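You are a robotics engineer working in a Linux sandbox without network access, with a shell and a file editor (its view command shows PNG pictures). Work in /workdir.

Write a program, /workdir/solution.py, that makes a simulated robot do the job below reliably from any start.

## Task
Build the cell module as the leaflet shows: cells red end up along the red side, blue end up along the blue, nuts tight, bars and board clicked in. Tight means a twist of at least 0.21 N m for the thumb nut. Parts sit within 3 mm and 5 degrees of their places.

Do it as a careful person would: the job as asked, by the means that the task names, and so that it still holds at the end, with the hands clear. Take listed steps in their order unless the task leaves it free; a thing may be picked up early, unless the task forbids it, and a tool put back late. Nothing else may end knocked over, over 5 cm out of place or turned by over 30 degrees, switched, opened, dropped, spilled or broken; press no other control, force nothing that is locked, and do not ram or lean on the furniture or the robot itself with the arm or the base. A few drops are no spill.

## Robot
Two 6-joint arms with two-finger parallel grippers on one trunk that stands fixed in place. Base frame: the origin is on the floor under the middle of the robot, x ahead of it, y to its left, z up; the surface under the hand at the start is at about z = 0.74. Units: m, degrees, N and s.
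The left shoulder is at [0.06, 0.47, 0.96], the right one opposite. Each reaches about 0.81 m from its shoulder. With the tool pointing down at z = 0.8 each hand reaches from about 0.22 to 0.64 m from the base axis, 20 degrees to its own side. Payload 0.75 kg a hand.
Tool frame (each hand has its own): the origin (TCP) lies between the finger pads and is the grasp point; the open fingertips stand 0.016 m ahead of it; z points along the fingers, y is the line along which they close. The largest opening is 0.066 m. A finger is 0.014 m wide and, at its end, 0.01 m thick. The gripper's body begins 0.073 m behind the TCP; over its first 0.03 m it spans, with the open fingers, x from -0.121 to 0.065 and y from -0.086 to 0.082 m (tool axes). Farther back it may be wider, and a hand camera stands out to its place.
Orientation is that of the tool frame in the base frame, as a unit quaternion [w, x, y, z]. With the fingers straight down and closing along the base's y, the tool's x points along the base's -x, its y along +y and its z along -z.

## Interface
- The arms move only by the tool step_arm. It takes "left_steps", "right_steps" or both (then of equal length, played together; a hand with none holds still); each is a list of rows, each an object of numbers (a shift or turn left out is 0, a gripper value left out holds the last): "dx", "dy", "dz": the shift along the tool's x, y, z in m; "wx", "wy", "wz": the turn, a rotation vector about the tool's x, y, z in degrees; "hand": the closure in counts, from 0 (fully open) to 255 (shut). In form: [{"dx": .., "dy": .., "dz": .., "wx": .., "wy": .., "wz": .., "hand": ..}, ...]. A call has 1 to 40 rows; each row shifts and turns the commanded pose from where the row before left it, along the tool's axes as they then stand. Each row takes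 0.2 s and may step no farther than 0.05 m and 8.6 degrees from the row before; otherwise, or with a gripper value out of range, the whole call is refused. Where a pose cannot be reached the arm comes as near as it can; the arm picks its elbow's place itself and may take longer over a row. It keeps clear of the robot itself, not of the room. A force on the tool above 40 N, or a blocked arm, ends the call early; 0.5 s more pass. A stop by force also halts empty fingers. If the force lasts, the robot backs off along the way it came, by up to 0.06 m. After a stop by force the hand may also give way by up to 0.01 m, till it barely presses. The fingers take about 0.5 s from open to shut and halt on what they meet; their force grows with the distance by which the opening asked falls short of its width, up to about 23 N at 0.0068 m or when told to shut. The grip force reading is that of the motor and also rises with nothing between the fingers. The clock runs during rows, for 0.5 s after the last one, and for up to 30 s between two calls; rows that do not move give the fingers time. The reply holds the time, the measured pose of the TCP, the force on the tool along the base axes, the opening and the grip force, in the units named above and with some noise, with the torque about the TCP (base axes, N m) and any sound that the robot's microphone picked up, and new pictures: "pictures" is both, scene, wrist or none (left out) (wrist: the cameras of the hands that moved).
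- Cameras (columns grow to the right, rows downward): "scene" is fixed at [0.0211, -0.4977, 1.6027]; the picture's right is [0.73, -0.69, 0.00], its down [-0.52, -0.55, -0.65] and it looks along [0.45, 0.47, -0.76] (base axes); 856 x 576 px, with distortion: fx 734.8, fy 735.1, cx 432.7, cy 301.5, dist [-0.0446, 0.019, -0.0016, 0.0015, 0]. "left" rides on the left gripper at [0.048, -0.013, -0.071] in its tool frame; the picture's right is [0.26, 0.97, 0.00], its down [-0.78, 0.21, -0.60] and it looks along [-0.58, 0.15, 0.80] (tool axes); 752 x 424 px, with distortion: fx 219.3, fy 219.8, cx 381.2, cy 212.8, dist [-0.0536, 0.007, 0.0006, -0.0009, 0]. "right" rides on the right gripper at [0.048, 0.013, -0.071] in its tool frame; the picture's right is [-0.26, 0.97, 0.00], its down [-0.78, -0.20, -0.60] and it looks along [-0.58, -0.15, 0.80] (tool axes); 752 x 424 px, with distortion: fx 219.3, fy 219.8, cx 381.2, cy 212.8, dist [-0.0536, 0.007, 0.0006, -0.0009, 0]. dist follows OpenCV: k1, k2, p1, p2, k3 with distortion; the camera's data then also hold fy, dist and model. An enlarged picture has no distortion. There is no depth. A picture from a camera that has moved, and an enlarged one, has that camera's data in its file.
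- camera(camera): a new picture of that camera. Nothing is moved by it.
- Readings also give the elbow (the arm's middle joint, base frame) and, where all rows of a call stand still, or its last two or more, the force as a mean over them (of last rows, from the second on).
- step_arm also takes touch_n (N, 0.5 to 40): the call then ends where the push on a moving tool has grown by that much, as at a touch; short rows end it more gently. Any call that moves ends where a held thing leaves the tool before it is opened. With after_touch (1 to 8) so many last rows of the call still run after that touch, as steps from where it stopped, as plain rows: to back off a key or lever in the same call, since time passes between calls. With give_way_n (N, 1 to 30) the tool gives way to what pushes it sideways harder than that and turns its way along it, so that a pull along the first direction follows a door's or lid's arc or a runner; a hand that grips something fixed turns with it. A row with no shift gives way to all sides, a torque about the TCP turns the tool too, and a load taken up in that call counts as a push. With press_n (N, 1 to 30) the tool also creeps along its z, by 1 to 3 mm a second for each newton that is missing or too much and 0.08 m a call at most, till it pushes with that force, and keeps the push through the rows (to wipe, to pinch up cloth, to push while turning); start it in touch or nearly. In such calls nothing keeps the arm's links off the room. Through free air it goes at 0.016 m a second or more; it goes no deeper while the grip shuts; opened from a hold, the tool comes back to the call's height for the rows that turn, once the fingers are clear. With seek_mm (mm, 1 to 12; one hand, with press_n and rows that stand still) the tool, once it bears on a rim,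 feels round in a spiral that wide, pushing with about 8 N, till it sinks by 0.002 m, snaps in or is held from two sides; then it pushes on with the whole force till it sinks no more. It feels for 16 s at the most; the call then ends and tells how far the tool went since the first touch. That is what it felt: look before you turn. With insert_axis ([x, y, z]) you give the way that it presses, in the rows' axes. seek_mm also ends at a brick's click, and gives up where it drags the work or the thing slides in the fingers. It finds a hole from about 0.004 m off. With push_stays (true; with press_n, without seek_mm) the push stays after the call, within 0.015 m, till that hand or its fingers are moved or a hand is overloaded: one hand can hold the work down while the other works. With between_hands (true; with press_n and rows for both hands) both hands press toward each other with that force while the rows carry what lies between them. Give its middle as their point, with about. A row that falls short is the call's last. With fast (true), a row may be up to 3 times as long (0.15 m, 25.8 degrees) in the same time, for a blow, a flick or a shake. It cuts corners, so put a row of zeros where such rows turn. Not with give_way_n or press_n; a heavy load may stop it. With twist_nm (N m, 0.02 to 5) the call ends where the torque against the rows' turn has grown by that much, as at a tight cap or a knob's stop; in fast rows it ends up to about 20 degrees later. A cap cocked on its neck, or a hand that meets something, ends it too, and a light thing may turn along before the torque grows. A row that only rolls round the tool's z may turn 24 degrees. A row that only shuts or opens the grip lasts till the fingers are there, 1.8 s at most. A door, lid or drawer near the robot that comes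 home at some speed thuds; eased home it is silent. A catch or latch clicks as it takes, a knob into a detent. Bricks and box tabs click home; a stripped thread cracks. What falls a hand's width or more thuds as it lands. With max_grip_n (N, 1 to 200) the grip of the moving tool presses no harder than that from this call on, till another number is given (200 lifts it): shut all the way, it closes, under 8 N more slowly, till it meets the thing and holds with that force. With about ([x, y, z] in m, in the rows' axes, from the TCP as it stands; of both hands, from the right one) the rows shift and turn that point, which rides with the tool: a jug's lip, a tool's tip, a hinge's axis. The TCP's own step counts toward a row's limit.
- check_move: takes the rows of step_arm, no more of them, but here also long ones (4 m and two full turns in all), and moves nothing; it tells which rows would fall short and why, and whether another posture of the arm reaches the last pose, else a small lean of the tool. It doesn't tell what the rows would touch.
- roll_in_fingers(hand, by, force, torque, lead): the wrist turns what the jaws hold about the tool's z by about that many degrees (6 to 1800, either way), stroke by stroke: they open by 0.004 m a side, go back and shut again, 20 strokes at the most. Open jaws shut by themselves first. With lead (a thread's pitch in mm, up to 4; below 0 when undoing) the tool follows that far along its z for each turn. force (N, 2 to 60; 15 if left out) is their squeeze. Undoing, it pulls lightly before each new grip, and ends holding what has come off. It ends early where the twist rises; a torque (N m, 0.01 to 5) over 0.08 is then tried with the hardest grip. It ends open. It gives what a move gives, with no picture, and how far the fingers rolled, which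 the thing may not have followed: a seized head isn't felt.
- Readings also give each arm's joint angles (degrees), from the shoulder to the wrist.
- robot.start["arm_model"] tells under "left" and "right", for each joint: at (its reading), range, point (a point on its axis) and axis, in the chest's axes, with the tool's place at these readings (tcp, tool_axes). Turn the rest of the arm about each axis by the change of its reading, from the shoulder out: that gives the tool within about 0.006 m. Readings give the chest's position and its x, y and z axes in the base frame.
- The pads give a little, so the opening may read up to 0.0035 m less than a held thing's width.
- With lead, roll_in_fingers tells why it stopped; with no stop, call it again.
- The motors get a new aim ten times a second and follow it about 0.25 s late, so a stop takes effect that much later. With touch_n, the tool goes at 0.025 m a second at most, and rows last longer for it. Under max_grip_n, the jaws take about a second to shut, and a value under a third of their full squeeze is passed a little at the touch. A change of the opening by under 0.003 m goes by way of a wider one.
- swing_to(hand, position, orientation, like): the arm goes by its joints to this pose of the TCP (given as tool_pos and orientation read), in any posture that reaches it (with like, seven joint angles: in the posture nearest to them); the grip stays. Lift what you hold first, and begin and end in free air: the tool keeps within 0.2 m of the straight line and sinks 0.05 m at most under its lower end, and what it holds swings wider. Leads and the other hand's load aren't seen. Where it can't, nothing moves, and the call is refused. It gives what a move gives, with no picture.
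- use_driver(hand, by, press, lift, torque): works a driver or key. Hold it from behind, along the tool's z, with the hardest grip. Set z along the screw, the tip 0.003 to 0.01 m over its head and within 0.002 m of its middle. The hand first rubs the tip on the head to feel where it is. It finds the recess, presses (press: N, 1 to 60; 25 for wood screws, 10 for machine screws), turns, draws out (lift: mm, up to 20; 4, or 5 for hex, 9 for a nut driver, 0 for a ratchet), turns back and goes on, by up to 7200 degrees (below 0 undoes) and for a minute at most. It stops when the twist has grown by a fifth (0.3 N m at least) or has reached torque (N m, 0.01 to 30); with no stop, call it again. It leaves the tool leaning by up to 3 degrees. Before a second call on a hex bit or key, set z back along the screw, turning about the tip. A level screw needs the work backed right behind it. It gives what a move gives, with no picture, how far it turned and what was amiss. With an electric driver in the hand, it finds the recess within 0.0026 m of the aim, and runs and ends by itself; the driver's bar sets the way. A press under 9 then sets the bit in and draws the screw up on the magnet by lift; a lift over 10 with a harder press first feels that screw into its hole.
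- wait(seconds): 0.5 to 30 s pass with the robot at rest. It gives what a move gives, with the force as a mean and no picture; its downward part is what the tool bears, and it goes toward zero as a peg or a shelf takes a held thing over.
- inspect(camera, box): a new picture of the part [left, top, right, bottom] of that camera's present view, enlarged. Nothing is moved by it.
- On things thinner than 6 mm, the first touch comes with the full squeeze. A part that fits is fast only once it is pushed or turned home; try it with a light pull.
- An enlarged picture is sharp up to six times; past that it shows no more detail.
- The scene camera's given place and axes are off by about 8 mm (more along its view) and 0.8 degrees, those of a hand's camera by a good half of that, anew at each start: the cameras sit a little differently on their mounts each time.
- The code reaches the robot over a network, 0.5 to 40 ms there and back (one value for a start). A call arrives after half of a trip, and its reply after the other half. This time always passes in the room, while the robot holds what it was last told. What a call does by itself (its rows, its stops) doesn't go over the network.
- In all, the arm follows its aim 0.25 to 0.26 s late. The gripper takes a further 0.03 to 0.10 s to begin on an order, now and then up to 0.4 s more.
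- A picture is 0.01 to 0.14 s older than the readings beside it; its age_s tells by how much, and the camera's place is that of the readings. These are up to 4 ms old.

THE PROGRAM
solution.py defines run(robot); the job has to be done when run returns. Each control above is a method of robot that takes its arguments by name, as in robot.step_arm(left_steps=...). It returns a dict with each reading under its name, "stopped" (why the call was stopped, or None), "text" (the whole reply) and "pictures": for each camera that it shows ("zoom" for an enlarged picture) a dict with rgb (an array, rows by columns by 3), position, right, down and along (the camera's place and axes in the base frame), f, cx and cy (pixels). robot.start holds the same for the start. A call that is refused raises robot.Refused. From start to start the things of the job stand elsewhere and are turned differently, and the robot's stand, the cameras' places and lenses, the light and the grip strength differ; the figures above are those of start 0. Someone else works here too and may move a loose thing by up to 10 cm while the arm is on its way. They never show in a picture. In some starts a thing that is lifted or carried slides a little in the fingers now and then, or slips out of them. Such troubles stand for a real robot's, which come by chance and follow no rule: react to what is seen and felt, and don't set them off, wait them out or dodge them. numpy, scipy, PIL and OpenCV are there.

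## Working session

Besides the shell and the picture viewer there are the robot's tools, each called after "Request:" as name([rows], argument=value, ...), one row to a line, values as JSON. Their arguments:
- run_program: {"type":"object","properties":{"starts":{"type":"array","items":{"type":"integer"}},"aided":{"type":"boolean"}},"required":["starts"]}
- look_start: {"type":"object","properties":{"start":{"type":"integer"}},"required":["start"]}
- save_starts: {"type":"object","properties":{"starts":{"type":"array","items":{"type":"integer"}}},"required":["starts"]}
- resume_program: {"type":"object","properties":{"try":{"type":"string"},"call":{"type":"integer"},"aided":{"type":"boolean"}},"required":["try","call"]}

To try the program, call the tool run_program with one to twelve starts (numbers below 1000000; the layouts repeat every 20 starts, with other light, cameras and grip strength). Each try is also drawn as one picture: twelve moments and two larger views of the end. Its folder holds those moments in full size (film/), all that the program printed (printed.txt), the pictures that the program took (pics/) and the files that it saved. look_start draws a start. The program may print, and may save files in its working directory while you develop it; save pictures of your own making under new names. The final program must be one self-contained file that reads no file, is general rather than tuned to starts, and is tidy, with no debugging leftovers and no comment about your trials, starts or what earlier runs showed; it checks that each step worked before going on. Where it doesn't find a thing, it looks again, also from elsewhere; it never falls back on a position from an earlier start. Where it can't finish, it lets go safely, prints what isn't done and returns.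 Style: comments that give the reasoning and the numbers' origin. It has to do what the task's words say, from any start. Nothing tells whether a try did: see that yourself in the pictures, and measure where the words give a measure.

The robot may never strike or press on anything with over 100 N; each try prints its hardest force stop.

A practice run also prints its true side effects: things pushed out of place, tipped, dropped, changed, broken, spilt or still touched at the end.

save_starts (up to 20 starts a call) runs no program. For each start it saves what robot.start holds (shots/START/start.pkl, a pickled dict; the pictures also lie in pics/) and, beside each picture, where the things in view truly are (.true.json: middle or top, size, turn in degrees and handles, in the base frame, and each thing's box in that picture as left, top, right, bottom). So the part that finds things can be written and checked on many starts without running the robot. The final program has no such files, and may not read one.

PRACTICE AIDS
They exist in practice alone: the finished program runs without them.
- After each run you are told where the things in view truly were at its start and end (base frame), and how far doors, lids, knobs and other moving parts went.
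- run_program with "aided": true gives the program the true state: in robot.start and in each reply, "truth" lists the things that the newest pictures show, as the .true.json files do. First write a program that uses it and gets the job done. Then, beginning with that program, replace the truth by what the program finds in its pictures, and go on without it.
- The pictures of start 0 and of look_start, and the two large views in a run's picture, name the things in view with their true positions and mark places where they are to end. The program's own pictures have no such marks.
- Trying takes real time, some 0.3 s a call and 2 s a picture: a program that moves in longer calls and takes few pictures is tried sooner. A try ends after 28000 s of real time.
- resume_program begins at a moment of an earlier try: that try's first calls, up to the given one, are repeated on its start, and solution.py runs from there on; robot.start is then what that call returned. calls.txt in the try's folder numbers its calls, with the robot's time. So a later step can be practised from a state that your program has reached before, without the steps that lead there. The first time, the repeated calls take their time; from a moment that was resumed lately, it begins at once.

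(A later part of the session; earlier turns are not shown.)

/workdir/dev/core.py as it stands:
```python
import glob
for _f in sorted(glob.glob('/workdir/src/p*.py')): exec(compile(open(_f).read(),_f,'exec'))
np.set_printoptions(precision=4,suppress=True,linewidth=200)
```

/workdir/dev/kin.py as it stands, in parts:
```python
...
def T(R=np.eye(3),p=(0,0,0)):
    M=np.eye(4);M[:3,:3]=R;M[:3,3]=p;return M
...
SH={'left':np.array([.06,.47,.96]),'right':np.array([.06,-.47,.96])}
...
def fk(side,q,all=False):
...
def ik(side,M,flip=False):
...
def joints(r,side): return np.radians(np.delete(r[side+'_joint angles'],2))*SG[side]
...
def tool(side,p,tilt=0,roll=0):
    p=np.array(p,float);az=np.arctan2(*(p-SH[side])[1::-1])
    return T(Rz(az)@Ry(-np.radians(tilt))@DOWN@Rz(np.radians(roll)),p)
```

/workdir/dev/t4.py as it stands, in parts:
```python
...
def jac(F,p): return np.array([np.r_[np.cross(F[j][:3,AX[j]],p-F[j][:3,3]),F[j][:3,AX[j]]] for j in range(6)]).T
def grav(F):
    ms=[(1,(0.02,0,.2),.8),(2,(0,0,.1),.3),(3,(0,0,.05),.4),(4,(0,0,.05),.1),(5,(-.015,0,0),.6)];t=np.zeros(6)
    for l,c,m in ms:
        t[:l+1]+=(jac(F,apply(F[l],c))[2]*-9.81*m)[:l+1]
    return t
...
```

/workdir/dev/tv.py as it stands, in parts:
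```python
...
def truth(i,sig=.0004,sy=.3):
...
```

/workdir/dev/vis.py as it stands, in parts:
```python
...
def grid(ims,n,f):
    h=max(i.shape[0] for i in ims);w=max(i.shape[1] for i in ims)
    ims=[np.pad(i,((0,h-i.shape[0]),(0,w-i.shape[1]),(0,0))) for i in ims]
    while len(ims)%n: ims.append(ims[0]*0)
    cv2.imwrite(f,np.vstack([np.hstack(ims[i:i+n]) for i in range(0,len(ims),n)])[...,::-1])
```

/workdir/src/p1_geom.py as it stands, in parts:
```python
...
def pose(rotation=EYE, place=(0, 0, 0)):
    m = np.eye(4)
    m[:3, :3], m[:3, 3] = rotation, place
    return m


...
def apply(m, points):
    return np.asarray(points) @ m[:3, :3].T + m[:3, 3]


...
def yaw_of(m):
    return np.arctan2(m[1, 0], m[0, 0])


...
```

View /workdir/start0/pics/000_scene.png

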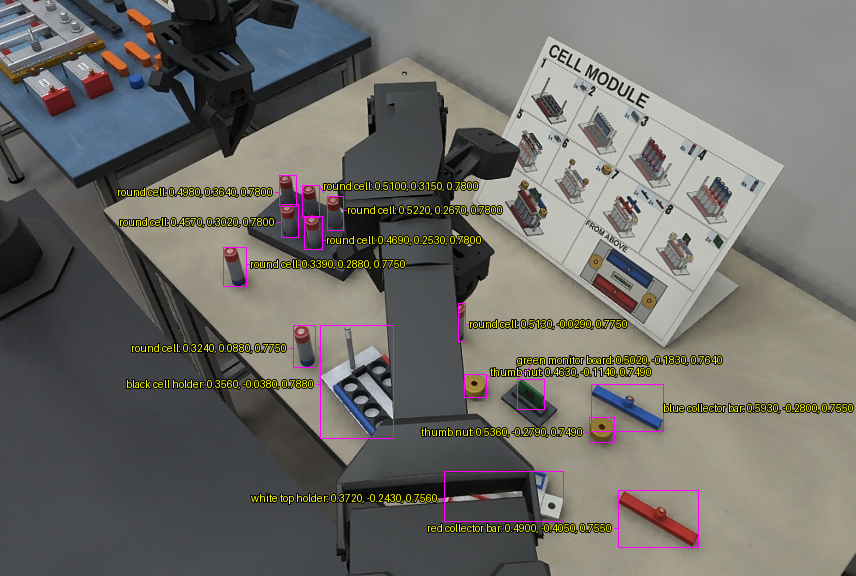

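```bash
cd /workdir; ls v runs runs/003_start1/pics runs/005_start1; cat solution.py; cat dev/fing.py; cat dev/vis.py; cat shots/0/pics/000_scene.true.json | head -c 3000
```

```text
runs:
002_start1
003_start1
004_start0
005_start1
005_start12
005_start4
005_start9

runs/003_start1/pics:
000_left.json
000_left.png
000_right.json
000_right.png
000_scene.json
000_scene.png
001_zoom.json
001_zoom.png
002_zoom.json
002_zoom.png
003_zoom.json
003_zoom.png
004_zoom.json
004_zoom.png
005_zoom.json
005_zoom.png
006_zoom.json
006_zoom.png
007_zoom.json
007_zoom.png
008_zoom.json
008_zoom.png
009_zoom.json
009_zoom.png
010_zoom.json
010_zoom.png
011_zoom.json
011_zoom.png
012_zoom.json
012_zoom.png
013_zoom.json
013_zoom.png
014_zoom.json
014_zoom.png

runs/005_start1:
calls.txt
film
film.png
log.pkl
pics
printed.txt
solution.py
truth.pkl

v:
a.png
b.png
c.png
sc0.png
sc1.png
sc2.png
sc3.png
sc4.png
import sys,time,pickle
sys.path.insert(0,'/workdir/dev')
from kin import *
def run(robot):
    t0=time.time()
    log=[];cmd={s:pose(robot.start,s) for s in SH};last=[robot.start]
    def keep(tag,s,r):
        for c,p in r['pictures'].items():
            log.append(dict(tag=tag,side=s,cmd=cmd.get(s),pic=p,read={k:v for k,v in last[0].items() if k not in('pictures','text','truth','arm_model')}))
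    def go(s,B,hand=None,**k):
        qa=ik(s,cmd[s]);qb=ik(s,B)
        n=int(np.ceil(np.abs(qa-qb).max()/np.radians(5)))+1
        rr=[];A=cmd[s]
        for i in range(1,n+1):
            C=fk(s,qa+(qb-qa)*i/n);C[2,3]=max(C[2,3],min(B[2,3],cmd[s][2,3]));rr+=rows(A,C,.045,8.4,hand);A=C
        for i in range(0,len(rr),40): r=robot.step_arm(**{s+'_steps':rr[i:i+40]},**k)
        cmd[s]=B;last[0]=r
        M=pose(r,s)
        print(s,r['clock'],(M[:3,3]-B[:3,3])*1000,r['stopped'])
        return r
    rng=np.random.default_rng(int(robot.start['left_tool_pos'][1]*1e4))
    Th=robot.start['truth'];Th=Th['things'] if isinstance(Th,dict) else Th
    pickle.dump(Th,open('truth.pkl','wb'))
    park={s:tool(s,[.33,.5*g,1.05]) for s,g in(('left',1),('right',-1))}
    for s in SH: go(s,park[s])
    keep('scene','scene',robot.camera(camera='scene'))
    for s,g in(('left',1),('right',-1)):
        for h in (0,90,170,255):
            last[0]=robot.step_arm(**{s+'_steps':[{'hand':h}]})
            keep(f'fing{h}',s,robot.inspect(camera=s,box=[190,90,570,304]))
        last[0]=robot.step_arm(**{s+'_steps':[{'hand':0}]})
        n=0
        while n<16:
            p=[rng.uniform(.25,.56),g*rng.uniform(-.1,.33),rng.uniform(.9,1.02)]
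            B=tool(s,p,rng.uniform(-25,35),rng.uniform(-100,100))
            B[:3,:3]=rv([*rng.normal(0,.15,2),0])@B[:3,:3]
            q=ik(s,B)
            if q is None or not .35<q[4]<2 or abs(q[5])>2.8 or q[2]<.5 or abs(q[3])>1.5: continue
            n+=1;go(s,B);keep('rand',s,robot.camera(camera=s))
        go(s,park[s])
    import cv2
    sc=robot.start['pictures']['scene']
    from vis import proj
    seen=set()
    for t in Th:
        if t['name'] in seen: continue
        seen.add(t['name'])
        u=proj(sc,t['centre'])[0];w=max(48,max(t['size'])*.62*sc['f']/np.linalg.norm(sc['position']-np.array(t['centre'])))
        keep(t['name'],'scene',robot.inspect(camera='scene',box=[int(max(0,u[0]-w)),int(max(0,u[1]-w)),int(min(856,u[0]+w)),int(min(576,u[1]+w))]))
    pickle.dump(log,open('log.pkl','wb'))
    print('real',t0,time.time()-t0)
import sys;sys.path.insert(0,'dev')
from vis import *
import kin
from scipy.optimize import least_squares
from scipy.ndimage import map_coordinates
data=[]
for i in (1,4,9,12):
    L=pickle.load(open(f'runs/005_start{i}/log.pkl','rb'))
    for e in L:
        if e['tag'][:4]=='fing' and e['tag']!='fing255':
            s=e['side'];X=inv(kin.pose(e['read'],s))@camT(e['pic']);data.append((f'{i}{s}',e['pic'],X,e['read'][s+'_grip_width']))
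cams=sorted({d[0] for d in data})
def lines(g,op):
    w,a,t,b,y0,a2,c=g;out=[]
    s=np.linspace(.002,.032,16)
    for k in(-1,1):
        y=op/2+y0
        out.append((np.c_[-(w+a*s),k*(y+c*s),.016-s],[-1,-k,0]))
        out.append((np.c_[w+a2*s,k*(y+t+b*s),.016-s],[1,k,.5]))
        u=np.linspace(-.7,.7,8)*w
        out.append((np.c_[u,k*y+0*u,.016+0*u],[0,-k,.3]))
    return out
def nud(X,d): return T(rv(d[3:])@X[:3,:3],X[:3,3]+d[:3])
g=np.array([.0045,.3,.001,.45,0,.3,0]);D={c:np.zeros(6) for c in cams}
for R in (40,25,12,6,4,3):
    obs=[]
    for c,p,X,op in data:
        im=cv2.GaussianBlur(p['rgb'].astype(np.float32).mean(2),(0,0),.7);C=nud(X,D[c]);o=[]
        for P,out in lines(g,op):
            u=proj(p,P,C);t=u[-1]-u[0];t/=np.linalg.norm(t);n=np.array([t[1],-t[0]]);n*=np.sign(n@(proj(p,P[0]+np.array(out)*1e-3,C)[0]-u[0]))
            ts=np.arange(-R-3,R+4);q=u[:,None]+ts[:,None]*n;pr=map_coordinates(im,[q[...,1],q[...,0]],order=1,mode='nearest')
            sc=(pr[:,6:]-pr[:,:-6])*(pr[:,:-6]<55);k=sc.argmax(1);ok=sc.max(1)>45;m=[]
            for j in range(len(u)):
                gr=np.diff(pr[j,k[j]:k[j]+7]).clip(0)**2;m.append(u[j]+n*(ts[k[j]]+(gr@(np.arange(6)+.5))/(gr.sum()+1e-9)))
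            o.append((np.array(m),ok))
        obs.append(o)
    def res(x):
        r=[]
        for (c,p,X,op),o in zip(data,obs):
            j=cams.index(c);C=nud(X,x[7+6*j:13+6*j])
            for (P,_),(m,ok) in zip(lines(x[:7],op),o):
                u=proj(p,P[[0,-1]],C);t=u[-1]-u[0];t/=np.linalg.norm(t);r.append(((m-u[0])@[t[1],-t[0]])[ok])
        r=np.concatenate(r);sg=max(R/6,.4);r=np.sign(r)*np.sqrt(np.log1p((r/sg)**2))
        return np.r_[r,(x[7:].reshape(-1,6)/[.004,.004,.004,.007,.007,.007]).ravel(),(x[:7]-[.0045,.3,.001,.45,0,.3,0])/np.array([.002,.1,.001,.1,.0003,.1,.003])*(R/3),(x[1]-x[5])*300]
    s=least_squares(res,np.r_[g,np.concatenate([D[c] for c in cams])],x_scale=.001,max_nfev=15);g=s.x[:7];D={c:s.x[7+6*j:13+6*j] for j,c in enumerate(cams)}
    print(R,g,len(s.fun),np.median(abs(s.fun)))
for c in cams:
    X=nud([d for d in data if d[0]==c][0][2],D[c]);print(c,D[c][:3]*1e3,np.degrees(D[c][3:]),X[:3,3]*1e3)
ims=[]
for c,p,X,op in data[6:12]:
    im=p['rgb'].copy()
    for P,_ in lines(g,op):
        for u in proj(p,P,nud(X,D[c])): cv2.circle(im,tuple(int(v) for v in u.round()),1,(0,255,0),-1)
    ims.append(im)
grid(ims,2,'v/a.png');pickle.dump((g,D),open('dev/fing.pkl','wb'))
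import numpy as np,cv2,json,pickle
from kin import *
def camT(p): return T(np.array([p['right'],p['down'],p['along']]).T,p['position'])
def proj(p,X,C=None):
    C=camT(p) if C is None else C
    Y=(np.atleast_2d(X)-C[:3,3])@C[:3,:3];x=Y[:,0]/Y[:,2];y=Y[:,1]/Y[:,2]
    d=p.get('dist')
    if d is not None:
        r=x*x+y*y;k=1+d[0]*r+d[1]*r*r+d[4]*r**3
        x,y=x*k+2*d[2]*x*y+d[3]*(r+2*x*x),y*k+d[2]*(r+2*y*y)+2*d[3]*x*y
    return np.c_[p['f']*x+p['cx'],p.get('fy',p['f'])*y+p['cy']]
def loadpic(f):
    p=json.load(open(f[:-4]+'.json'));p['rgb']=cv2.imread(f)[...,::-1].copy();return p
def grid(ims,n,f):
    h=max(i.shape[0] for i in ims);w=max(i.shape[1] for i in ims)
    ims=[np.pad(i,((0,h-i.shape[0]),(0,w-i.shape[1]),(0,0))) for i in ims]
    while len(ims)%n: ims.append(ims[0]*0)
    cv2.imwrite(f,np.vstack([np.hstack(ims[i:i+n]) for i in range(0,len(ims),n)])[...,::-1])
{"time_s": 0.0, "things": [{"name": "black cell holder", "centre": [0.356, -0.038, 0.788], "size": [0.172, 0.092, 0.097], "yaw": 84.0, "tilt": 0, "foot_top_z": [0.74, 0.837], "box": [320, 325, 393, 438]}, {"name": "round cell", "centre": [0.339, 0.288, 0.775], "size": [0.021, 0.021, 0.07], "yaw": 59.0, "tilt": 0, "foot_top_z": [0.74, 0.81], "box": [223, 247, 246, 286]}, {"name": "round cell", "centre": [0.457, 0.302, 0.78], "size": [0.021, 0.021, 0.07], "yaw": -76.0, "tilt": 0, "foot_top_z": [0.745, 0.815], "box": [281, 204, 298, 237]}, {"name": "round cell", "centre": [0.469, 0.253, 0.78], "size": [0.021, 0.021, 0.07], "yaw": -76.0, "tilt": 0, "foot_top_z": [0.745, 0.815], "box": [304, 216, 322, 249]}, {"name": "round cell", "centre": [0.324, 0.088, 0.775], "size": [0.021, 0.021, 0.07], "yaw": -92.0, "tilt": 0, "foot_top_z": [0.74, 0.81], "box": [293, 325, 315, 367]}, {"name": "round cell", "centre":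 [0.498, 0.364, 0.78], "size": [0.021, 0.021, 0.07], "yaw": -76.0, "tilt": 0, "foot_top_z": [0.745, 0.815], "box": [279, 175, 296, 206]}, {"name": "round cell", "centre": [0.51, 0.315, 0.78], "size": [0.021, 0.021, 0.07], "yaw": -76.0, "tilt": 0, "foot_top_z": [0.745, 0.815], "box": [302, 185, 319, 217]}, {"name": "round cell", "centre": [0.522, 0.267, 0.78], "size": [0.021, 0.021, 0.07], "yaw": -76.0, "tilt": 0, "foot_top_z": [0.745, 0.815], "box": [327, 196, 343, 230]}, {"name": "round cell", "centre": [0.513, -0.029, 0.775], "size": [0.021, 0.021, 0.07], "yaw": 141.0, "tilt": 0, "foot_top_z": [0.74, 0.81], "box": [458, 303, 465, 341]}, {"name": "cooling strip", "centre": [0.527, 0.107, 0.762], "size": [0.1, 0.025, 0.044], "yaw": 43.0, "tilt": 0, "foot_top_z": [0.74, 0.784]}, {"name": "white top holder", "centre": [0.372, -0.243, 0.756], "size": [0.164, 0.078, 0.032], "yaw": -62.0, "tilt": 0, "foot_top_z": [0.74, 0.772], "box": [444, 471, 563, 521]}, {"name": "thumb nut", "centre": [0.463, -0.114, 0.749], "size": [0.03, 0.03, 0.019], "yaw": 174.0, "tilt": 0, "foot_top_z": [0.74, 0.759], "box": [464, 374, 486, 397]}, {"name": "red collector bar", "centre": [0.49, -0.405, 0.755], "size": [0.1, 0.014, 0.031], "yaw": 101.0, "tilt": 0, "foot_top_z": [0.74, 0.771], "box": [618, 490, 698, 547]}, {"name": "thumb nut", "centre": [0.536, -0.279, 0.749], "size": [0.03, 0.03, 0.019], "yaw": -122.0, "tilt": 0, "foot_top_z": [0.74, 0.759], "box": [589, 417, 614, 442]}, {"name": "blue collector bar", "centre": [0.593, -0.28, 0.755], "size": [0.1, 0.014, 0.031], "yaw": -79.0, "tilt": 0, "foot_top_z": [0.74, 0.771], "box": [591, 384, 663, 431]}, {"name": "green monitor board", "centre": [0.502, -0.183, 0.764], "size": [0.04, 0.007, 0.036], "yaw": -88.0, "tilt": 0, "foot_top_z": [0.746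, 0.782], "box": [517, 379, 544, 409]}]}
```

```bash
cd /workdir; python3 -c "
import sys;sys.path.insert(0,'dev')
from vis import *
ims=[cv2.resize(cv2.imread(f'runs/003_start1/pics/{i:03d}_zoom.png')[...,::-1],None,fx=.45,fy=.45,interpolation=cv2.INTER_AREA) for i in range(1,15)]
grid(ims,4,'v/a.png')
"; cat runs/005_start1/printed.txt | tail -30; cat runs/005_start1/calls.txt | head
```

```text
left 31.5 [-1.478  -0.1464  1.4883] None
left 34.7 [ 0.4112 -0.6878 -4.0098] None
left 40.3 [ 0.4824 -0.2151  5.1459] None
left 48.3 [0.8517 1.2578 2.3209] None
left 55.1 [ 0.4917 -1.1759 -3.0081] None
left 60.3 [-0.448  -1.3314  6.2719] None
left 65.3 [0.6943 0.8989 0.7503] None
left 70.0 [0.4183 0.7744 2.6409] None
left 73.0 [-1.0944 -2.1497 -5.9951] None
left 76.6 [ 0.7522 -1.0517  1.8731] None
left 78.8 [  0.2005  -1.4716 -12.8299] None
left 83.0 [ 4.4  0.9 -1.1] None
right 91.0 [-4.0938 -0.7919  1.2174] None
right 95.7 [ 0.7289 -2.7738  0.7109] None
right 97.7 [ -0.7333   2.3643 -12.2574] None
right 101.7 [-0.7994 -2.5432 -0.5127] None
right 104.7 [ 2.7857  1.8535 -2.7363] None
right 108.5 [ 0.507  -3.7448  0.3761] None
right 111.5 [-1.8441 -0.4411  1.6626] None
right 113.7 [ 0.1885 -2.2345  2.095 ] None
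right 115.4 [ 2.4816  2.2721 -6.6816] None
right 117.8 [-1.2481 -0.5388  0.8818] None
right 124.4 [1.4583 0.092  4.8035] None
right 131.6 [ 1.7285  2.2862 -6.7924] None
right 135.4 [ 1.285  -0.8861  1.3016] None
right 138.3 [ 0.8613  0.6197 -5.9975] None
right 141.1 [ 1.1677  0.0196 -1.6915] None
right 146.1 [-0.4831 -2.2256 -4.1263] None
right 151.7 [-2.7  0.7 -3.5] None
real 1797846657.2305024 189.02957582473755
1 3.2 s step_arm
2 6.7 s step_arm
3 6.8 s camera
4 7.5 s step_arm
5 7.6 s inspect
6 8.5 s step_arm
7 8.5 s inspect
8 9.5 s step_arm
9 9.5 s inspect
10 10.5 s step_arm
```

View /workdir/v/a.png

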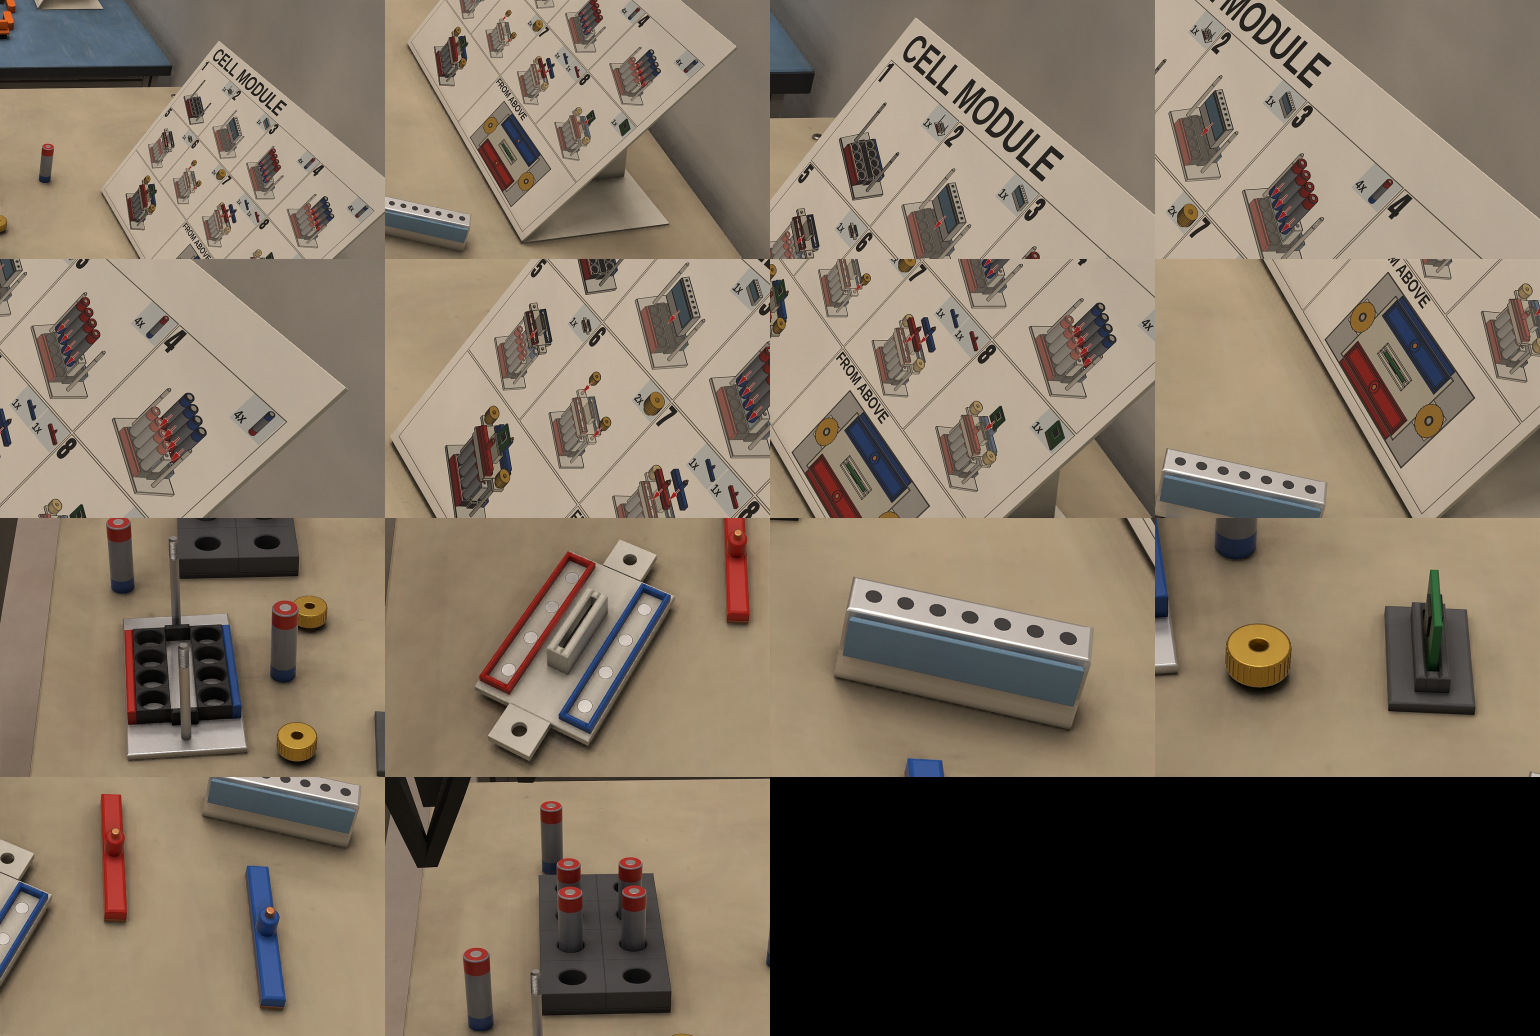

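```bash
cd /workdir; cat > dev/t5.py <<'E'
from tv import *
from t4 import jac,grav
rows=[]
for i in (1,4,9,12):
    L=pickle.load(open(f'runs/005_start{i}/log.pkl','rb'))
    for s in('left','right'):
        E=[];Tq=[];G=[];D=[];prev=None
        for e in L:
            if e['tag']=='rand' and e['side']==s:
                r=e['read'];Tr=kin.pose(r,s);q=kin.ik(s,Tr);qc=kin.ik(s,e['cmd']);F=kin.fk(s,q,True)
                E.append(qc-q);Tq.append(jac(F,Tr[:3,3]).T@np.r_[r[s+'_ft_force'],r[s+'_ft_torque']]);G.append(grav(F));D.append(np.sign(q-prev) if prev is not None else q*0);prev=q
        E,Tq,G,D=map(np.array,(E,Tq,G,D))
        print(i,s)
        for j in range(6):
            A=np.c_[Tq[:,j],G[:,j]];c=np.linalg.lstsq(A,E[:,j],rcond=None)[0]
            c1=Tq[:,j]@E[:,j]/(Tq[:,j]@Tq[:,j])
            B=np.c_[D[1:,j],G[1:,j],D[1:,j]*abs(G[1:,j])];c2=np.linalg.lstsq(B,E[1:,j],rcond=None)[0]
            print('  J',j+1,'kp %.1f res %.3f | kp %.1f g %.3f res %.3f | fr'%(-1/c1,np.std(E[:,j]-c1*Tq[:,j])/DEG,-1/c[0],c[1]/DEG,np.std(E[:,j]-A@c)/DEG),(c2/DEG).round(3),'res %.3f'%(np.std(E[1:,j]-B@c2)/DEG))
    if i==4: break
print({k:v for k,v in L[5]['pic'].items() if k!='rgb'}, L[5]['read'])
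for i in range(20):
    h=[p for p in truth(i) if p.kind=='holder'][0]
    print(i,h.pose[:2,3].round(3),round(yaw_of(h.pose)/DEG),[[round(norm(apply(h.pose,[x,0,0])[:2]-kin.SH[s][:2]),3) for s in('left','right')] for x in(-.07,.07)])
E
python3 dev/t5.py 2>&1 | sed 's/np.float64//g'
```

```text
1 left
  J 1 kp 1266.6 res 0.133 | kp 1266.6 g 0.000 res 0.133 | fr [0.024 0.    0.   ] res 0.134
  J 2 kp 435.5 res 0.729 | kp 1237.2 g -0.033 res 0.730 | fr [ 0.728 -0.075 -0.004] res 0.245
  J 3 kp 1273.2 res 0.439 | kp 1144.5 g 0.090 res 0.438 | fr [ 1.741  0.11  -0.495] res 0.366
  J 4 kp -125.5 res 0.357 | kp -97.0 g -2.100 res 0.232 | fr [ 0.018 -0.925  1.217] res 0.260
  J 5 kp 3180.9 res 0.334 | kp 1825.7 g -1.203 res 0.306 | fr [ 0.211 -3.862 -3.396] res 0.237
  J 6 kp 21.4 res 0.291 | kp 21.1 g -1.757 res 0.288 | fr [ 0.302 -5.48  -3.427] res 0.200
1 right
  J 1 kp 832.9 res 0.184 | kp 832.9 g 0.000 res 0.184 | fr [0.088 0.    0.   ] res 0.159
  J 2 kp -497.8 res 0.717 | kp -254.0 g -0.040 res 0.721 | fr [-0.037 -0.069  0.121] res 0.232
  J 3 kp 451.4 res 0.321 | kp 448.4 g 0.006 res 0.321 | fr [-0.313  0.013  0.24 ] res 0.328
  J 4 kp 47.6 res 0.384 | kp 48.2 g -0.077 res 0.384 | fr [ 0.091  0.154 -0.1  ] res 0.401
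  J 5 kp 54997.7 res 0.389 | kp -4364.0 g -0.462 res 0.377 | fr [ 0.466 -0.454 -1.168] res 0.253
  J 6 kp 14.4 res 0.426 | kp 17.2 g 2.778 res 0.415 | fr [ 0.117  1.822 14.14 ] res 0.319
4 left
  J 1 kp -349592.2 res 0.136 | kp -349592.2 g 0.000 res 0.136 | fr [0.076 0.    0.   ] res 0.103
  J 2 kp 284.2 res 0.599 | kp 448.2 g -0.036 res 0.610 | fr [-0.194 -0.095  0.143] res 0.185
  J 3 kp 606.4 res 0.190 | kp 565.0 g 0.053 res 0.190 | fr [-0.125  0.048  0.139] res 0.195
  J 4 kp 68.7 res 0.357 | kp 47.8 g 1.240 res 0.344 | fr [ 0.285 -3.016 -5.884] res 0.317
  J 5 kp 4555.8 res 0.321 | kp -11498.4 g -0.883 res 0.285 | fr [ 0.272 -0.663 -0.149] res 0.171
  J 6 kp 30.3 res 0.346 | kp 27.1 g -2.710 res 0.342 | fr [  0.336  -1.251 -10.124] res 0.242
4 right
  J 1 kp 4050.3 res 0.208 | kp 4050.3 g 0.000 res 0.208 | fr [0.075 0.    0.   ] res 0.192
  J 2 kp -148.5 res 0.542 | kp -91.1 g -0.065 res 0.525 | fr [-0.388 -0.03   0.181] res 0.212
  J 3 kp 362.2 res 0.486 | kp 367.4 g -0.085 res 0.485 | fr [ 2.35  -0.105 -0.509] res 0.501
  J 4 kp 219.1 res 0.279 | kp 217.6 g -0.019 res 0.278 | fr [-0.162  3.326  4.738] res 0.327
  J 5 kp -2201.0 res 0.498 | kp -2400.0 g -1.054 res 0.456 | fr [ 0.465 -0.157 -0.214] res 0.257
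  J 6 kp 15.2 res 0.277 | kp 16.6 g 1.162 res 0.279 | fr [ 0.248  5.608 -5.536] res 0.235
{'position': array([0.4244, 0.2872, 1.0185]), 'right': array([-0.6141,  0.7884, -0.0375]), 'down': array([0.6174, 0.5095, 0.5993]), 'along': array([ 0.4917,  0.3449, -0.7996]), 'f': 219.3, 'cx': 381.2, 'cy': 212.8, 'fy': 219.8, 'dist': array([-0.0536,  0.007 ,  0.0006, -0.0009,  0.    ]), 'model': 'radial', 'age_s': 0.031} {'stopped': None, 'clock': 14.3, 'left_tool_pos': [0.4645, 0.3153, 0.9479], 'left_orientation': [0.01, -0.2, 0.98, -0.017], 'left_ft_force': [-11.0, 3.8, -1.0], 'left_ft_torque': [0.21, 0.29, 0.0], 'left_grip_width': 0.066, 'left_finger_force': 0.0, 'left_joint angles': [20.5, 15.7, 0.0, 90.8, 1.0, 71.5, 43.2], 'left_elbow': [0.1878, 0.4214, 1.2346], 'right_tool_pos': [0.3292, -0.4995, 1.0469], 'right_orientation': [-0.005, 0.057, 0.998, 0.011], 'right_ft_force': [7.1, -0.7, 3.2], 'right_ft_torque': [-0.03, 0.29, 0.01], 'right_grip_width': 0.0661, 'right_finger_force': 0.0, 'right_joint angles': [-7.2, -16.2, 0.0, 109.7, 1.2, 87.2, -0.8], 'right_elbow': [0.0327, -0.4686, 1.2648], "left joints allow a turn about the tool's z of": [210.0, -130.0], 'chest position': [0.0, 0.0001, 0.96], 'chest axes': [[1.0, 0.0, 0.0], [0.0, 1.0, 0.0], [0.0, 0.0, 1.0]]}
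0 [ 0.356 -0.038] 84 [[(0.646), (0.463)], [(0.533), (0.586)]]
1 [0.326 0.051] -87 [[(0.437), (0.647)], [(0.558), (0.526)]]
2 [ 0.436 -0.086] -93 [[(0.617), (0.592)], [(0.728), (0.487)]]
3 [ 0.382 -0.172] -141 [[(0.707), (0.509)], [(0.736), (0.369)]]
4 [0.395 0.055] -6 [[(0.486), (0.595)], [(0.585), (0.657)]]
5 [ 0.367 -0.1  ] -3 [[(0.614), (0.443)], [(0.686), (0.526)]]
6 [ 0.441 -0.133] -92 [[(0.657), (0.559)], [(0.772), (0.463)]]
7 [ 0.379 -0.086] 138 [[(0.708), (0.501)], [(0.575), (0.507)]]
8 [ 0.411 -0.071] -10 [[(0.599), (0.499)], [(0.694), (0.571)]]
9 [ 0.309 -0.068] 62 [[(0.638), (0.403)], [(0.553), (0.543)]]
10 [ 0.378 -0.11 ] 9 [[(0.641), (0.429)], [(0.688), (0.536)]]
11 [ 0.398 -0.064] -32 [[(0.57), (0.523)], [(0.696), (0.542)]]
12 [ 0.315 -0.108] -109 [[(0.582), (0.51)], [(0.685), (0.376)]]
13 [0.388 0.059] -154 [[(0.545), (0.683)], [(0.515), (0.564)]]
14 [ 0.378 -0.071] -45 [[(0.56), (0.523)], [(0.696), (0.507)]]
15 [ 0.326 -0.052] -121 [[(0.552), (0.565)], [(0.626), (0.425)]]
16 [ 0.33 -0.05] -90 [[(0.525), (0.559)], [(0.649), (0.442)]]
17 [ 0.336 -0.119] -20 [[(0.603), (0.43)], [(0.702), (0.473)]]
18 [ 0.375 -0.141] -175 [[(0.717), (0.51)], [(0.664), (0.405)]]
19 [ 0.363 -0.09 ] 89 [[(0.699), (0.433)], [(0.577), (0.543)]]
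```

```bash
cd /workdir; python3 -c "
import sys;sys.path.insert(0,'dev')
from vis import *
L=pickle.load(open('runs/005_start4/log.pkl','rb'))
ims=[e['pic']['rgb'] for e in L if e['tag'] in('fing0','fing170')]
ims+=[e['pic']['rgb'] for e in L if e['tag']=='rand'][::19]
grid([(255*(i/255.)**.6).astype('uint8') for i in ims],2,'v/a.png')
"
```

```text
(no output)
```

View /workdir/v/a.png

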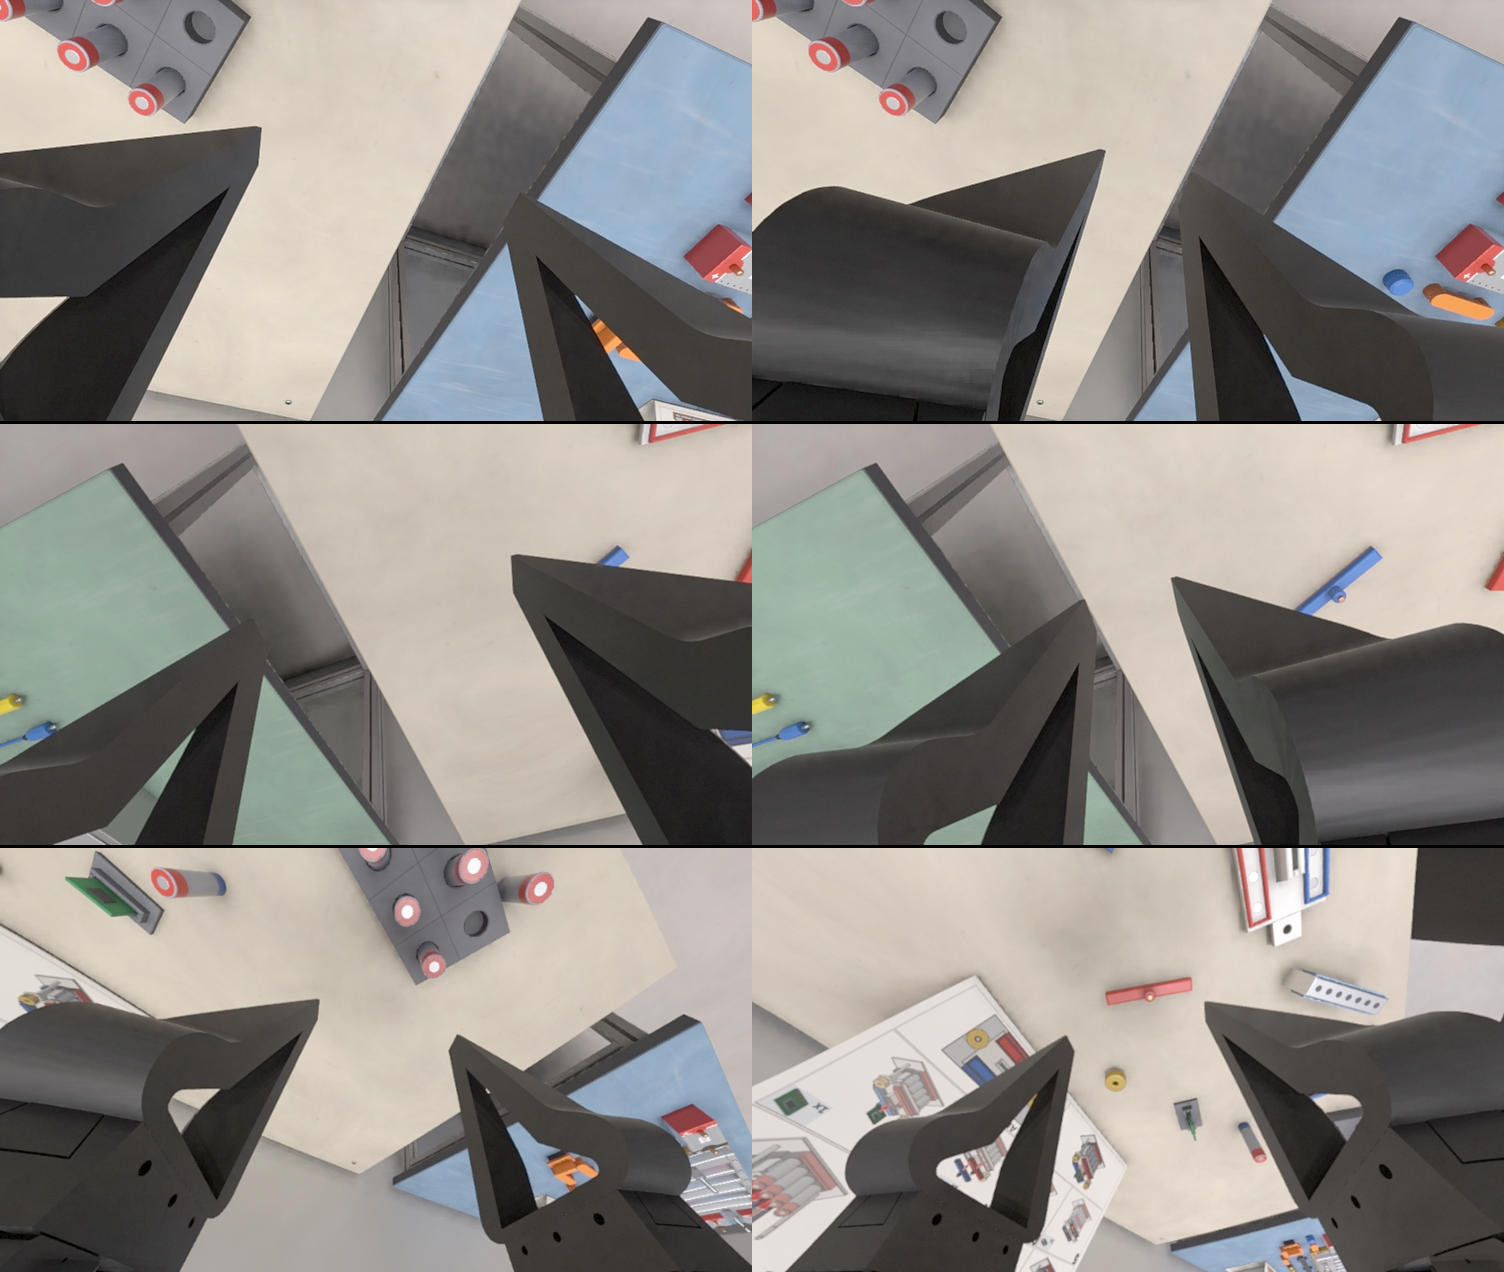

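```bash
cd /workdir; cat > solution.py <<'E'
import sys,time,pickle
sys.path.insert(0,'/workdir/dev')
from kin import *
def run(robot):
    log=[];s='right';st={'cmd':pose(robot.start,s)}
    def go(qb,tag,**k):
        qa=ik(s,st['cmd']);n=int(np.ceil(np.abs(qa-qb).max()/np.radians(4)));rr=[]
        for i in range(1,max(n,1)+1):
            C=fk(s,qa+(qb-qa)*i/max(n,1));rr+=rows(st['cmd'],C,.045,8.4);st['cmd']=C
        r=robot.step_arm(right_steps=rr,**k);log.append((tag,qb,{k:v for k,v in r.items() if k!='pictures'}));return r
    q0=ik(s,tool(s,[.38,-.1,.93]));go(q0,'go')
    for j in range(6):
        for d in [3,*np.arange(2.7,-.1,-.3),*np.arange(.3,2.2,.3)]:
            q=q0.copy();q[j]+=np.radians(d);go(q,f'j{j}')
        for w in (1,3,10):
            r=robot.wait(seconds=w);log.append((f'w{j}',q,{k:v for k,v in r.items() if k!='pictures'}))
        go(q0,'go')
    for z in [*np.arange(.93,.868,-.006),*np.arange(.876,.93,.006)]:
        r=go(ik(s,tool(s,[.38,-.1,z])),'z')
    print(r['text'])
    print(robot.check_move(right_steps=[{'dx':0}]))
    print(robot.check_move(right_steps=[{'dx':-.6}])['text'])
    pickle.dump(log,open('log.pkl','wb'))
E
```

```text
(no output)
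```

Request:
run_program(starts=[0])

```text
start 0: the program ran to its end; ended at 197 s after 156 calls; force stops 0; side effects: none; picture: runs/006_start0/film.png
truly, at the start (base frame, m): black cell holder middle [0.356, -0.038, 0.788], turned 84.0 degrees; round cell middle [0.339, 0.288, 0.775], turned 59.0 degrees; round cell middle [0.457, 0.302, 0.78], turned -76.0 degrees; round cell middle [0.469, 0.253, 0.78], turned -76.0 degrees; round cell middle [0.324, 0.088, 0.775], turned -92.0 degrees; round cell middle [0.498, 0.364, 0.78], turned -76.0 degrees; round cell middle [0.51, 0.315, 0.78], turned -76.0 degrees; round cell middle [0.522, 0.267, 0.78], turned -76.0 degrees; round cell middle [0.513, -0.029, 0.775], turned 141.0 degrees; cooling strip middle [0.527, 0.107, 0.762], turned 43.0 degrees; white top holder middle [0.372, -0.243, 0.756], turned -62.0 degrees; thumb nut middle [0.463, -0.114, 0.749], turned 174.0 degrees; red collector bar middle [0.49, -0.405, 0.755], turned 101.0 degrees; thumb nut middle [0.536, -0.279, 0.749], turned -122.0 degrees; blue collector bar middle [0.593, -0.28, 0.755], turned -79.0 degrees; green monitor board middle [0.502, -0.183, 0.764], turned -88.0 degrees
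truly, at the end (base frame, m): black cell holder middle [0.356, -0.038, 0.788], turned 84.0 degrees; round cell middle [0.339, 0.288, 0.775], turned 59.0 degrees; round cell middle [0.457, 0.302, 0.78], turned -76.0 degrees; round cell middle [0.469, 0.253, 0.78], turned -76.0 degrees; round cell middle [0.324, 0.088, 0.775], turned -92.0 degrees; round cell middle [0.498, 0.364, 0.78], turned -76.0 degrees; round cell middle [0.51, 0.315, 0.78], turned -76.0 degrees; round cell middle [0.522, 0.267, 0.78], turned -76.0 degrees; round cell middle [0.513, -0.029, 0.775], turned 141.0 degrees; cooling strip middle [0.527, 0.107, 0.762], turned 43.0 degrees; white top holder middle [0.372, -0.243, 0.756], turned -62.0 degrees; thumb nut middle [0.463, -0.114, 0.749], turned 174.0 degrees; red collector bar middle [0.49, -0.405, 0.755], turned 101.0 degrees; thumb nut middle [0.536, -0.279, 0.749], turned -122.0 degrees; blue collector bar middle [0.593, -0.28, 0.755], turned -79.0 degrees; green monitor board middle [0.502, -0.183, 0.764], turned -88.0 degrees
clock: 196.9
left_tool_pos: [0.3133, 0.1637, 1.1094]
left_orientation: [-0.003, 0.002, 1.0, 0.007]
left_ft_force: [-0.8, -0.4, -0.1]
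left_ft_torque: [0.01, 0.03, 0.02]
left_grip_width: 0.0661
left_finger_force: 0.1
left_joint angles: [50.5, 9.3, 0.0, 68.6, -0.2, 103.0, 50.2]
left_elbow: [0.1279, 0.3862, 1.2451]
right_tool_pos: [0.3788, -0.1013, 0.9153]
right_orientation: [-0.011, -0.415, 0.91, -0.006]
right_ft_force: [0.2, 0.6, -6.8]
right_ft_torque: [0.17, -0.15, 0.0]
right_grip_width: 0.066
right_finger_force: 0.1
right_joint angles: [49.2, 30.1, 0.0, 74.4, -0.1, 77.0, 0.1]
right_elbow: [0.1904, -0.3164, 1.1885]
right joints allow a turn about the tool's z of: [170.0, -170.0]
chest position: [-0.0002, 0.0, 0.9601]
chest axes: [[1.0, 0.0, 0.0], [0.0, 1.0, 0.0], [0.0, 0.0, 1.0]]
{'stopped': None, 'text': 'every row is in reach', 'every row is in reach': '', 'pictures': {}}
right hand would fall short: row 1 (row 1: the arm is stretched; short by 0.511 m and 0.0 degrees; no clear posture reaches the last pose from here)
```

```bash
cd /workdir; cat > dev/t6.py <<'E'
from tv import *
L=pickle.load(open('runs/006_start0/log.pkl','rb'))
q0=L[0][1]
for j in range(6):
    print('J',j+1)
    X=[(t,qb,r) for t,qb,r in L if t in(f'j{j}',f'w{j}')]
    print(' cmd ',' '.join('%5.2f'%((qb-q0)[j]/DEG) for t,qb,r in X))
    print(' meas',' '.join('%5.2f'%((kin.ik('right',kin.pose(r,'right'))-q0)[j]/DEG) for t,qb,r in X))
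    print(' jnt ',' '.join('%5.2f'%((kin.joints(r,'right')-q0)[j]/DEG) for t,qb,r in X))
    print(' others',((kin.ik('right',kin.pose(X[0][2],'right'))-X[0][1])/DEG).round(2),((kin.ik('right',kin.pose(X[-1][2],'right'))-X[-1][1])/DEG).round(2))
for t,qb,r in L:
    if t=='z': print((kin.fk('right',qb)[:3,3]*1e3).round(1),((kin.pose(r,'right')-kin.fk('right',qb))[:3,3]*1e3).round(1),((qb-kin.ik('right',kin.pose(r,'right')))/DEG).round(2),r['right_ft_force'],r['clock'])
E
python3 dev/t6.py
```

```text
J 1
 cmd   3.00  2.70  2.40  2.10  1.80  1.50  1.20  0.90  0.60  0.30  0.00  0.30  0.60  0.90  1.20  1.50  1.80  2.10  2.10  2.10  2.10
 meas  3.21  2.84  2.62  2.25  2.02  1.60  1.46  1.09  0.86  0.30  0.10  0.07  0.46  0.84  1.07  1.38  1.61  1.88  1.91  1.89  1.95
 jnt   3.26  2.86  2.66  2.26  2.06  1.66  1.46  1.06  0.86  0.36  0.16  0.06  0.46  0.86  1.16  1.36  1.66  1.86  1.86  1.96  1.96
 others [ 0.21 -0.39 -0.52  0.06  0.24  0.24] [-0.15  0.03 -0.03 -0.11  0.05  0.19]
J 2
 cmd   3.00  2.70  2.40  2.10  1.80  1.50  1.20  0.90  0.60  0.30  0.00  0.30  0.60  0.90  1.20  1.50  1.80  2.10  2.10  2.10  2.10
 meas  2.77  2.79  2.87  2.94  2.90  2.84  2.85  2.36  2.24  1.89  1.35  1.27  1.23  1.25  1.24  1.24  1.23  1.96  1.98  2.03  2.20
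 jnt   2.81  2.91  2.91  2.91  2.91  2.91  2.91  2.41  2.31  1.91  1.31  1.31  1.31  1.21  1.21  1.21  1.31  2.01  2.01  2.11  2.21
 others [ 0.12 -0.23  0.01 -0.09  0.04  0.21] [ 0.06  0.1  -0.34  0.04  0.15  0.11]
J 3
 cmd   3.00  2.70  2.40  2.10  1.80  1.50  1.20  0.90  0.60  0.30  0.00  0.30  0.60  0.90  1.20  1.50  1.80  2.10  2.10  2.10  2.10
 meas  2.09  2.05  2.21  2.19  1.78  1.25  0.76  0.44  0.13 -0.05 -0.48 -0.59 -0.55  0.10  0.68  0.78  1.29  1.24  1.31  1.45  1.73
 jnt   2.01  2.01  2.01  2.01  1.61  1.11  0.71  0.31  0.01 -0.19 -0.59 -0.49 -0.49  0.11  0.61  0.71  1.31  1.31  1.41  1.51  1.71
 others [ 0.21  1.33 -0.91 -0.16  0.06  0.37] [ 0.1   0.85 -0.37 -0.09 -0.02  0.19]
J 4
 cmd   3.00  2.70  2.40  2.10  1.80  1.50  1.20  0.90  0.60  0.30  0.00  0.30  0.60  0.90  1.20  1.50  1.80  2.10  2.10  2.10  2.10
 meas  2.90  2.90  2.54  2.48  1.91  1.91  1.43  0.91  0.97  0.44  0.33  0.39  0.39  0.77  1.03  1.34  1.56  1.86  1.92  1.87  1.82
 jnt   2.80  2.90  2.50  2.40  1.90  1.90  1.40  0.90  0.90  0.40  0.40  0.40  0.40  0.70  1.00  1.30  1.50  1.80  1.80  1.80  1.90
 others [ 0.01  0.91 -0.08 -0.1   0.39  0.1 ] [ 0.06  0.72 -0.63 -0.28  0.49  0.14]
J 5
 cmd   3.00  2.70  2.40  2.10  1.80  1.50  1.20  0.90  0.60  0.30  0.00  0.30  0.60  0.90  1.20  1.50  1.80  2.10  2.10  2.10  2.10
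 meas  3.11  3.12  2.71  2.71  1.83  1.83  1.44  1.33  1.17  1.05  0.78  0.61  0.61  0.82  1.06  1.35  1.59  1.97  1.95  1.96  2.10
 jnt   3.29  3.19  2.59  2.59  1.89  1.89  1.59  1.39  1.29  1.09  0.69  0.59  0.59  0.89  1.09  1.39  1.69  1.99  1.99  2.09  2.09
 others [ 0.09  0.63 -0.5   0.1   0.11  0.13] [ 0.1   0.58 -0.37 -0.08 -0.    0.18]
J 6
 cmd   3.00  2.70  2.40  2.10  1.80  1.50  1.20  0.90  0.60  0.30  0.00  0.30  0.60  0.90  1.20  1.50  1.80  2.10  2.10  2.10  2.10
 meas  2.99  2.99  2.63  2.38  2.12  1.60  1.50  1.35  1.05  0.73  0.51  0.50  0.50  1.01  1.02  1.27  1.62  1.98  1.98  2.05  2.01
 jnt   3.00  3.00  2.70  2.30  2.00  1.60  1.50  1.30  1.00  0.70  0.40  0.40  0.40  0.90  0.90  1.20  1.50  1.90  1.90  1.90  1.90
 others [ 0.02  0.5  -0.26  0.05  0.11 -0.01] [ 0.04  0.43 -0.29 -0.06  0.01 -0.09]
[ 380. -100.  930.] [ 0.7  0.9 -2.3] [-0.07 -0.48  0.36  0.16 -0.08 -0.22] [2.6, 2.8, -0.4] 182.1
[ 380. -100.  924.] [1.6 2.2 1.8] [-0.06 -0.14  0.58  0.09  0.02 -0.2 ] [3.6, 5.1, 4.5] 182.9
[ 380. -100.  918.] [1.4 2.  2.9] [-0.06  0.16  0.29  0.08  0.26 -0.2 ] [3.3, 2.6, 4.9] 183.6
[ 380. -100.  912.] [1.5 2.  4.8] [-0.07  0.33  0.38  0.13  0.11 -0.22] [1.5, 2.4, 5.7] 184.3
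[ 380. -100.  906.] [1.6 2.1 5.4] [-0.07  0.35  0.47  0.13  0.   -0.22] [1.8, 2.6, 5.8] 185.1
[ 380. -100.  900.] [1.5 1.9 5.4] [-0.06  0.41  0.37  0.13  0.04 -0.22] [2.0, 1.5, 5.1] 185.8
[ 380. -100.  894.] [1.7 2.  6. ] [-0.05  0.42  0.48  0.13 -0.07 -0.21] [2.6, 1.8, 4.9] 186.6
[ 380. -100.  888.] [2.1 2.4 5.2] [-0.03  0.21  0.69  0.08 -0.17 -0.17] [0.4, -0.1, 4.2] 187.3
[ 380. -100.  882.] [1.9 2.5 5.8] [-0.07  0.34  0.57  0.14 -0.1  -0.23] [0.9, 2.0, 4.4] 188.1
[ 380. -100.  876.] [2.5 3.4 5.9] [-0.09  0.16  0.91  0.14 -0.25 -0.25] [1.8, 3.2, 4.6] 188.8
[ 380. -100.  870.] [2.5 3.1 5.2] [-0.07  0.17  0.76  0.14 -0.11 -0.23] [1.6, 2.5, 4.2] 189.5
[ 380. -100.  876.] [ 1.6  1.8 -1. ] [-0.05 -0.32  0.36  0.15  0.28 -0.22] [2.9, 3.0, 1.0] 190.3
[ 380. -100.  882.] [-0.9 -0.7 -7.1] [-0.08 -0.66 -0.29  0.13  0.4  -0.24] [0.6, 1.1, -4.0] 191.0
[ 380. -100.  888.] [ -1.4  -1.5 -10.9] [-0.05 -1.15 -0.23  0.1   0.2  -0.19] [-2.2, -2.0, -6.4] 191.7
[ 380. -100.  894.] [ -2.2  -2.2 -13.8] [-0.04 -1.19 -0.74  0.04  0.65 -0.17] [1.4, 1.2, -7.5] 192.5
[ 380. -100.  900.] [ -2.3  -2.4 -15. ] [-0.04 -1.37 -0.68  0.05  0.51 -0.17] [0.2, 1.1, -6.9] 193.2
[ 380. -100.  906.] [ -2.2  -2.3 -14.3] [-0.04 -1.31 -0.63  0.05  0.41 -0.17] [0.6, 0.8, -7.5] 193.9
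[ 380. -100.  912.] [ -1.9  -2.2 -14.5] [-0.02 -1.34 -0.62  0.05  0.42 -0.15] [0.7, -0.2, -7.8] 194.7
[ 380. -100.  918.] [ -2.3  -2.5 -14.6] [-0.05 -1.13 -0.99  0.1   0.69 -0.2 ] [0.0, 1.1, -7.8] 195.4
[ 380. -100.  924.] [ -2.4  -2.6 -14.8] [-0.05 -1.07 -1.12  0.1   0.76 -0.19] [0.3, 0.9, -7.9] 196.2
[ 380. -100.  930.] [ -1.2  -1.3 -14.7] [-0.05 -1.38 -0.57  0.1   0.52 -0.19] [0.2, 0.6, -6.8] 196.9
```

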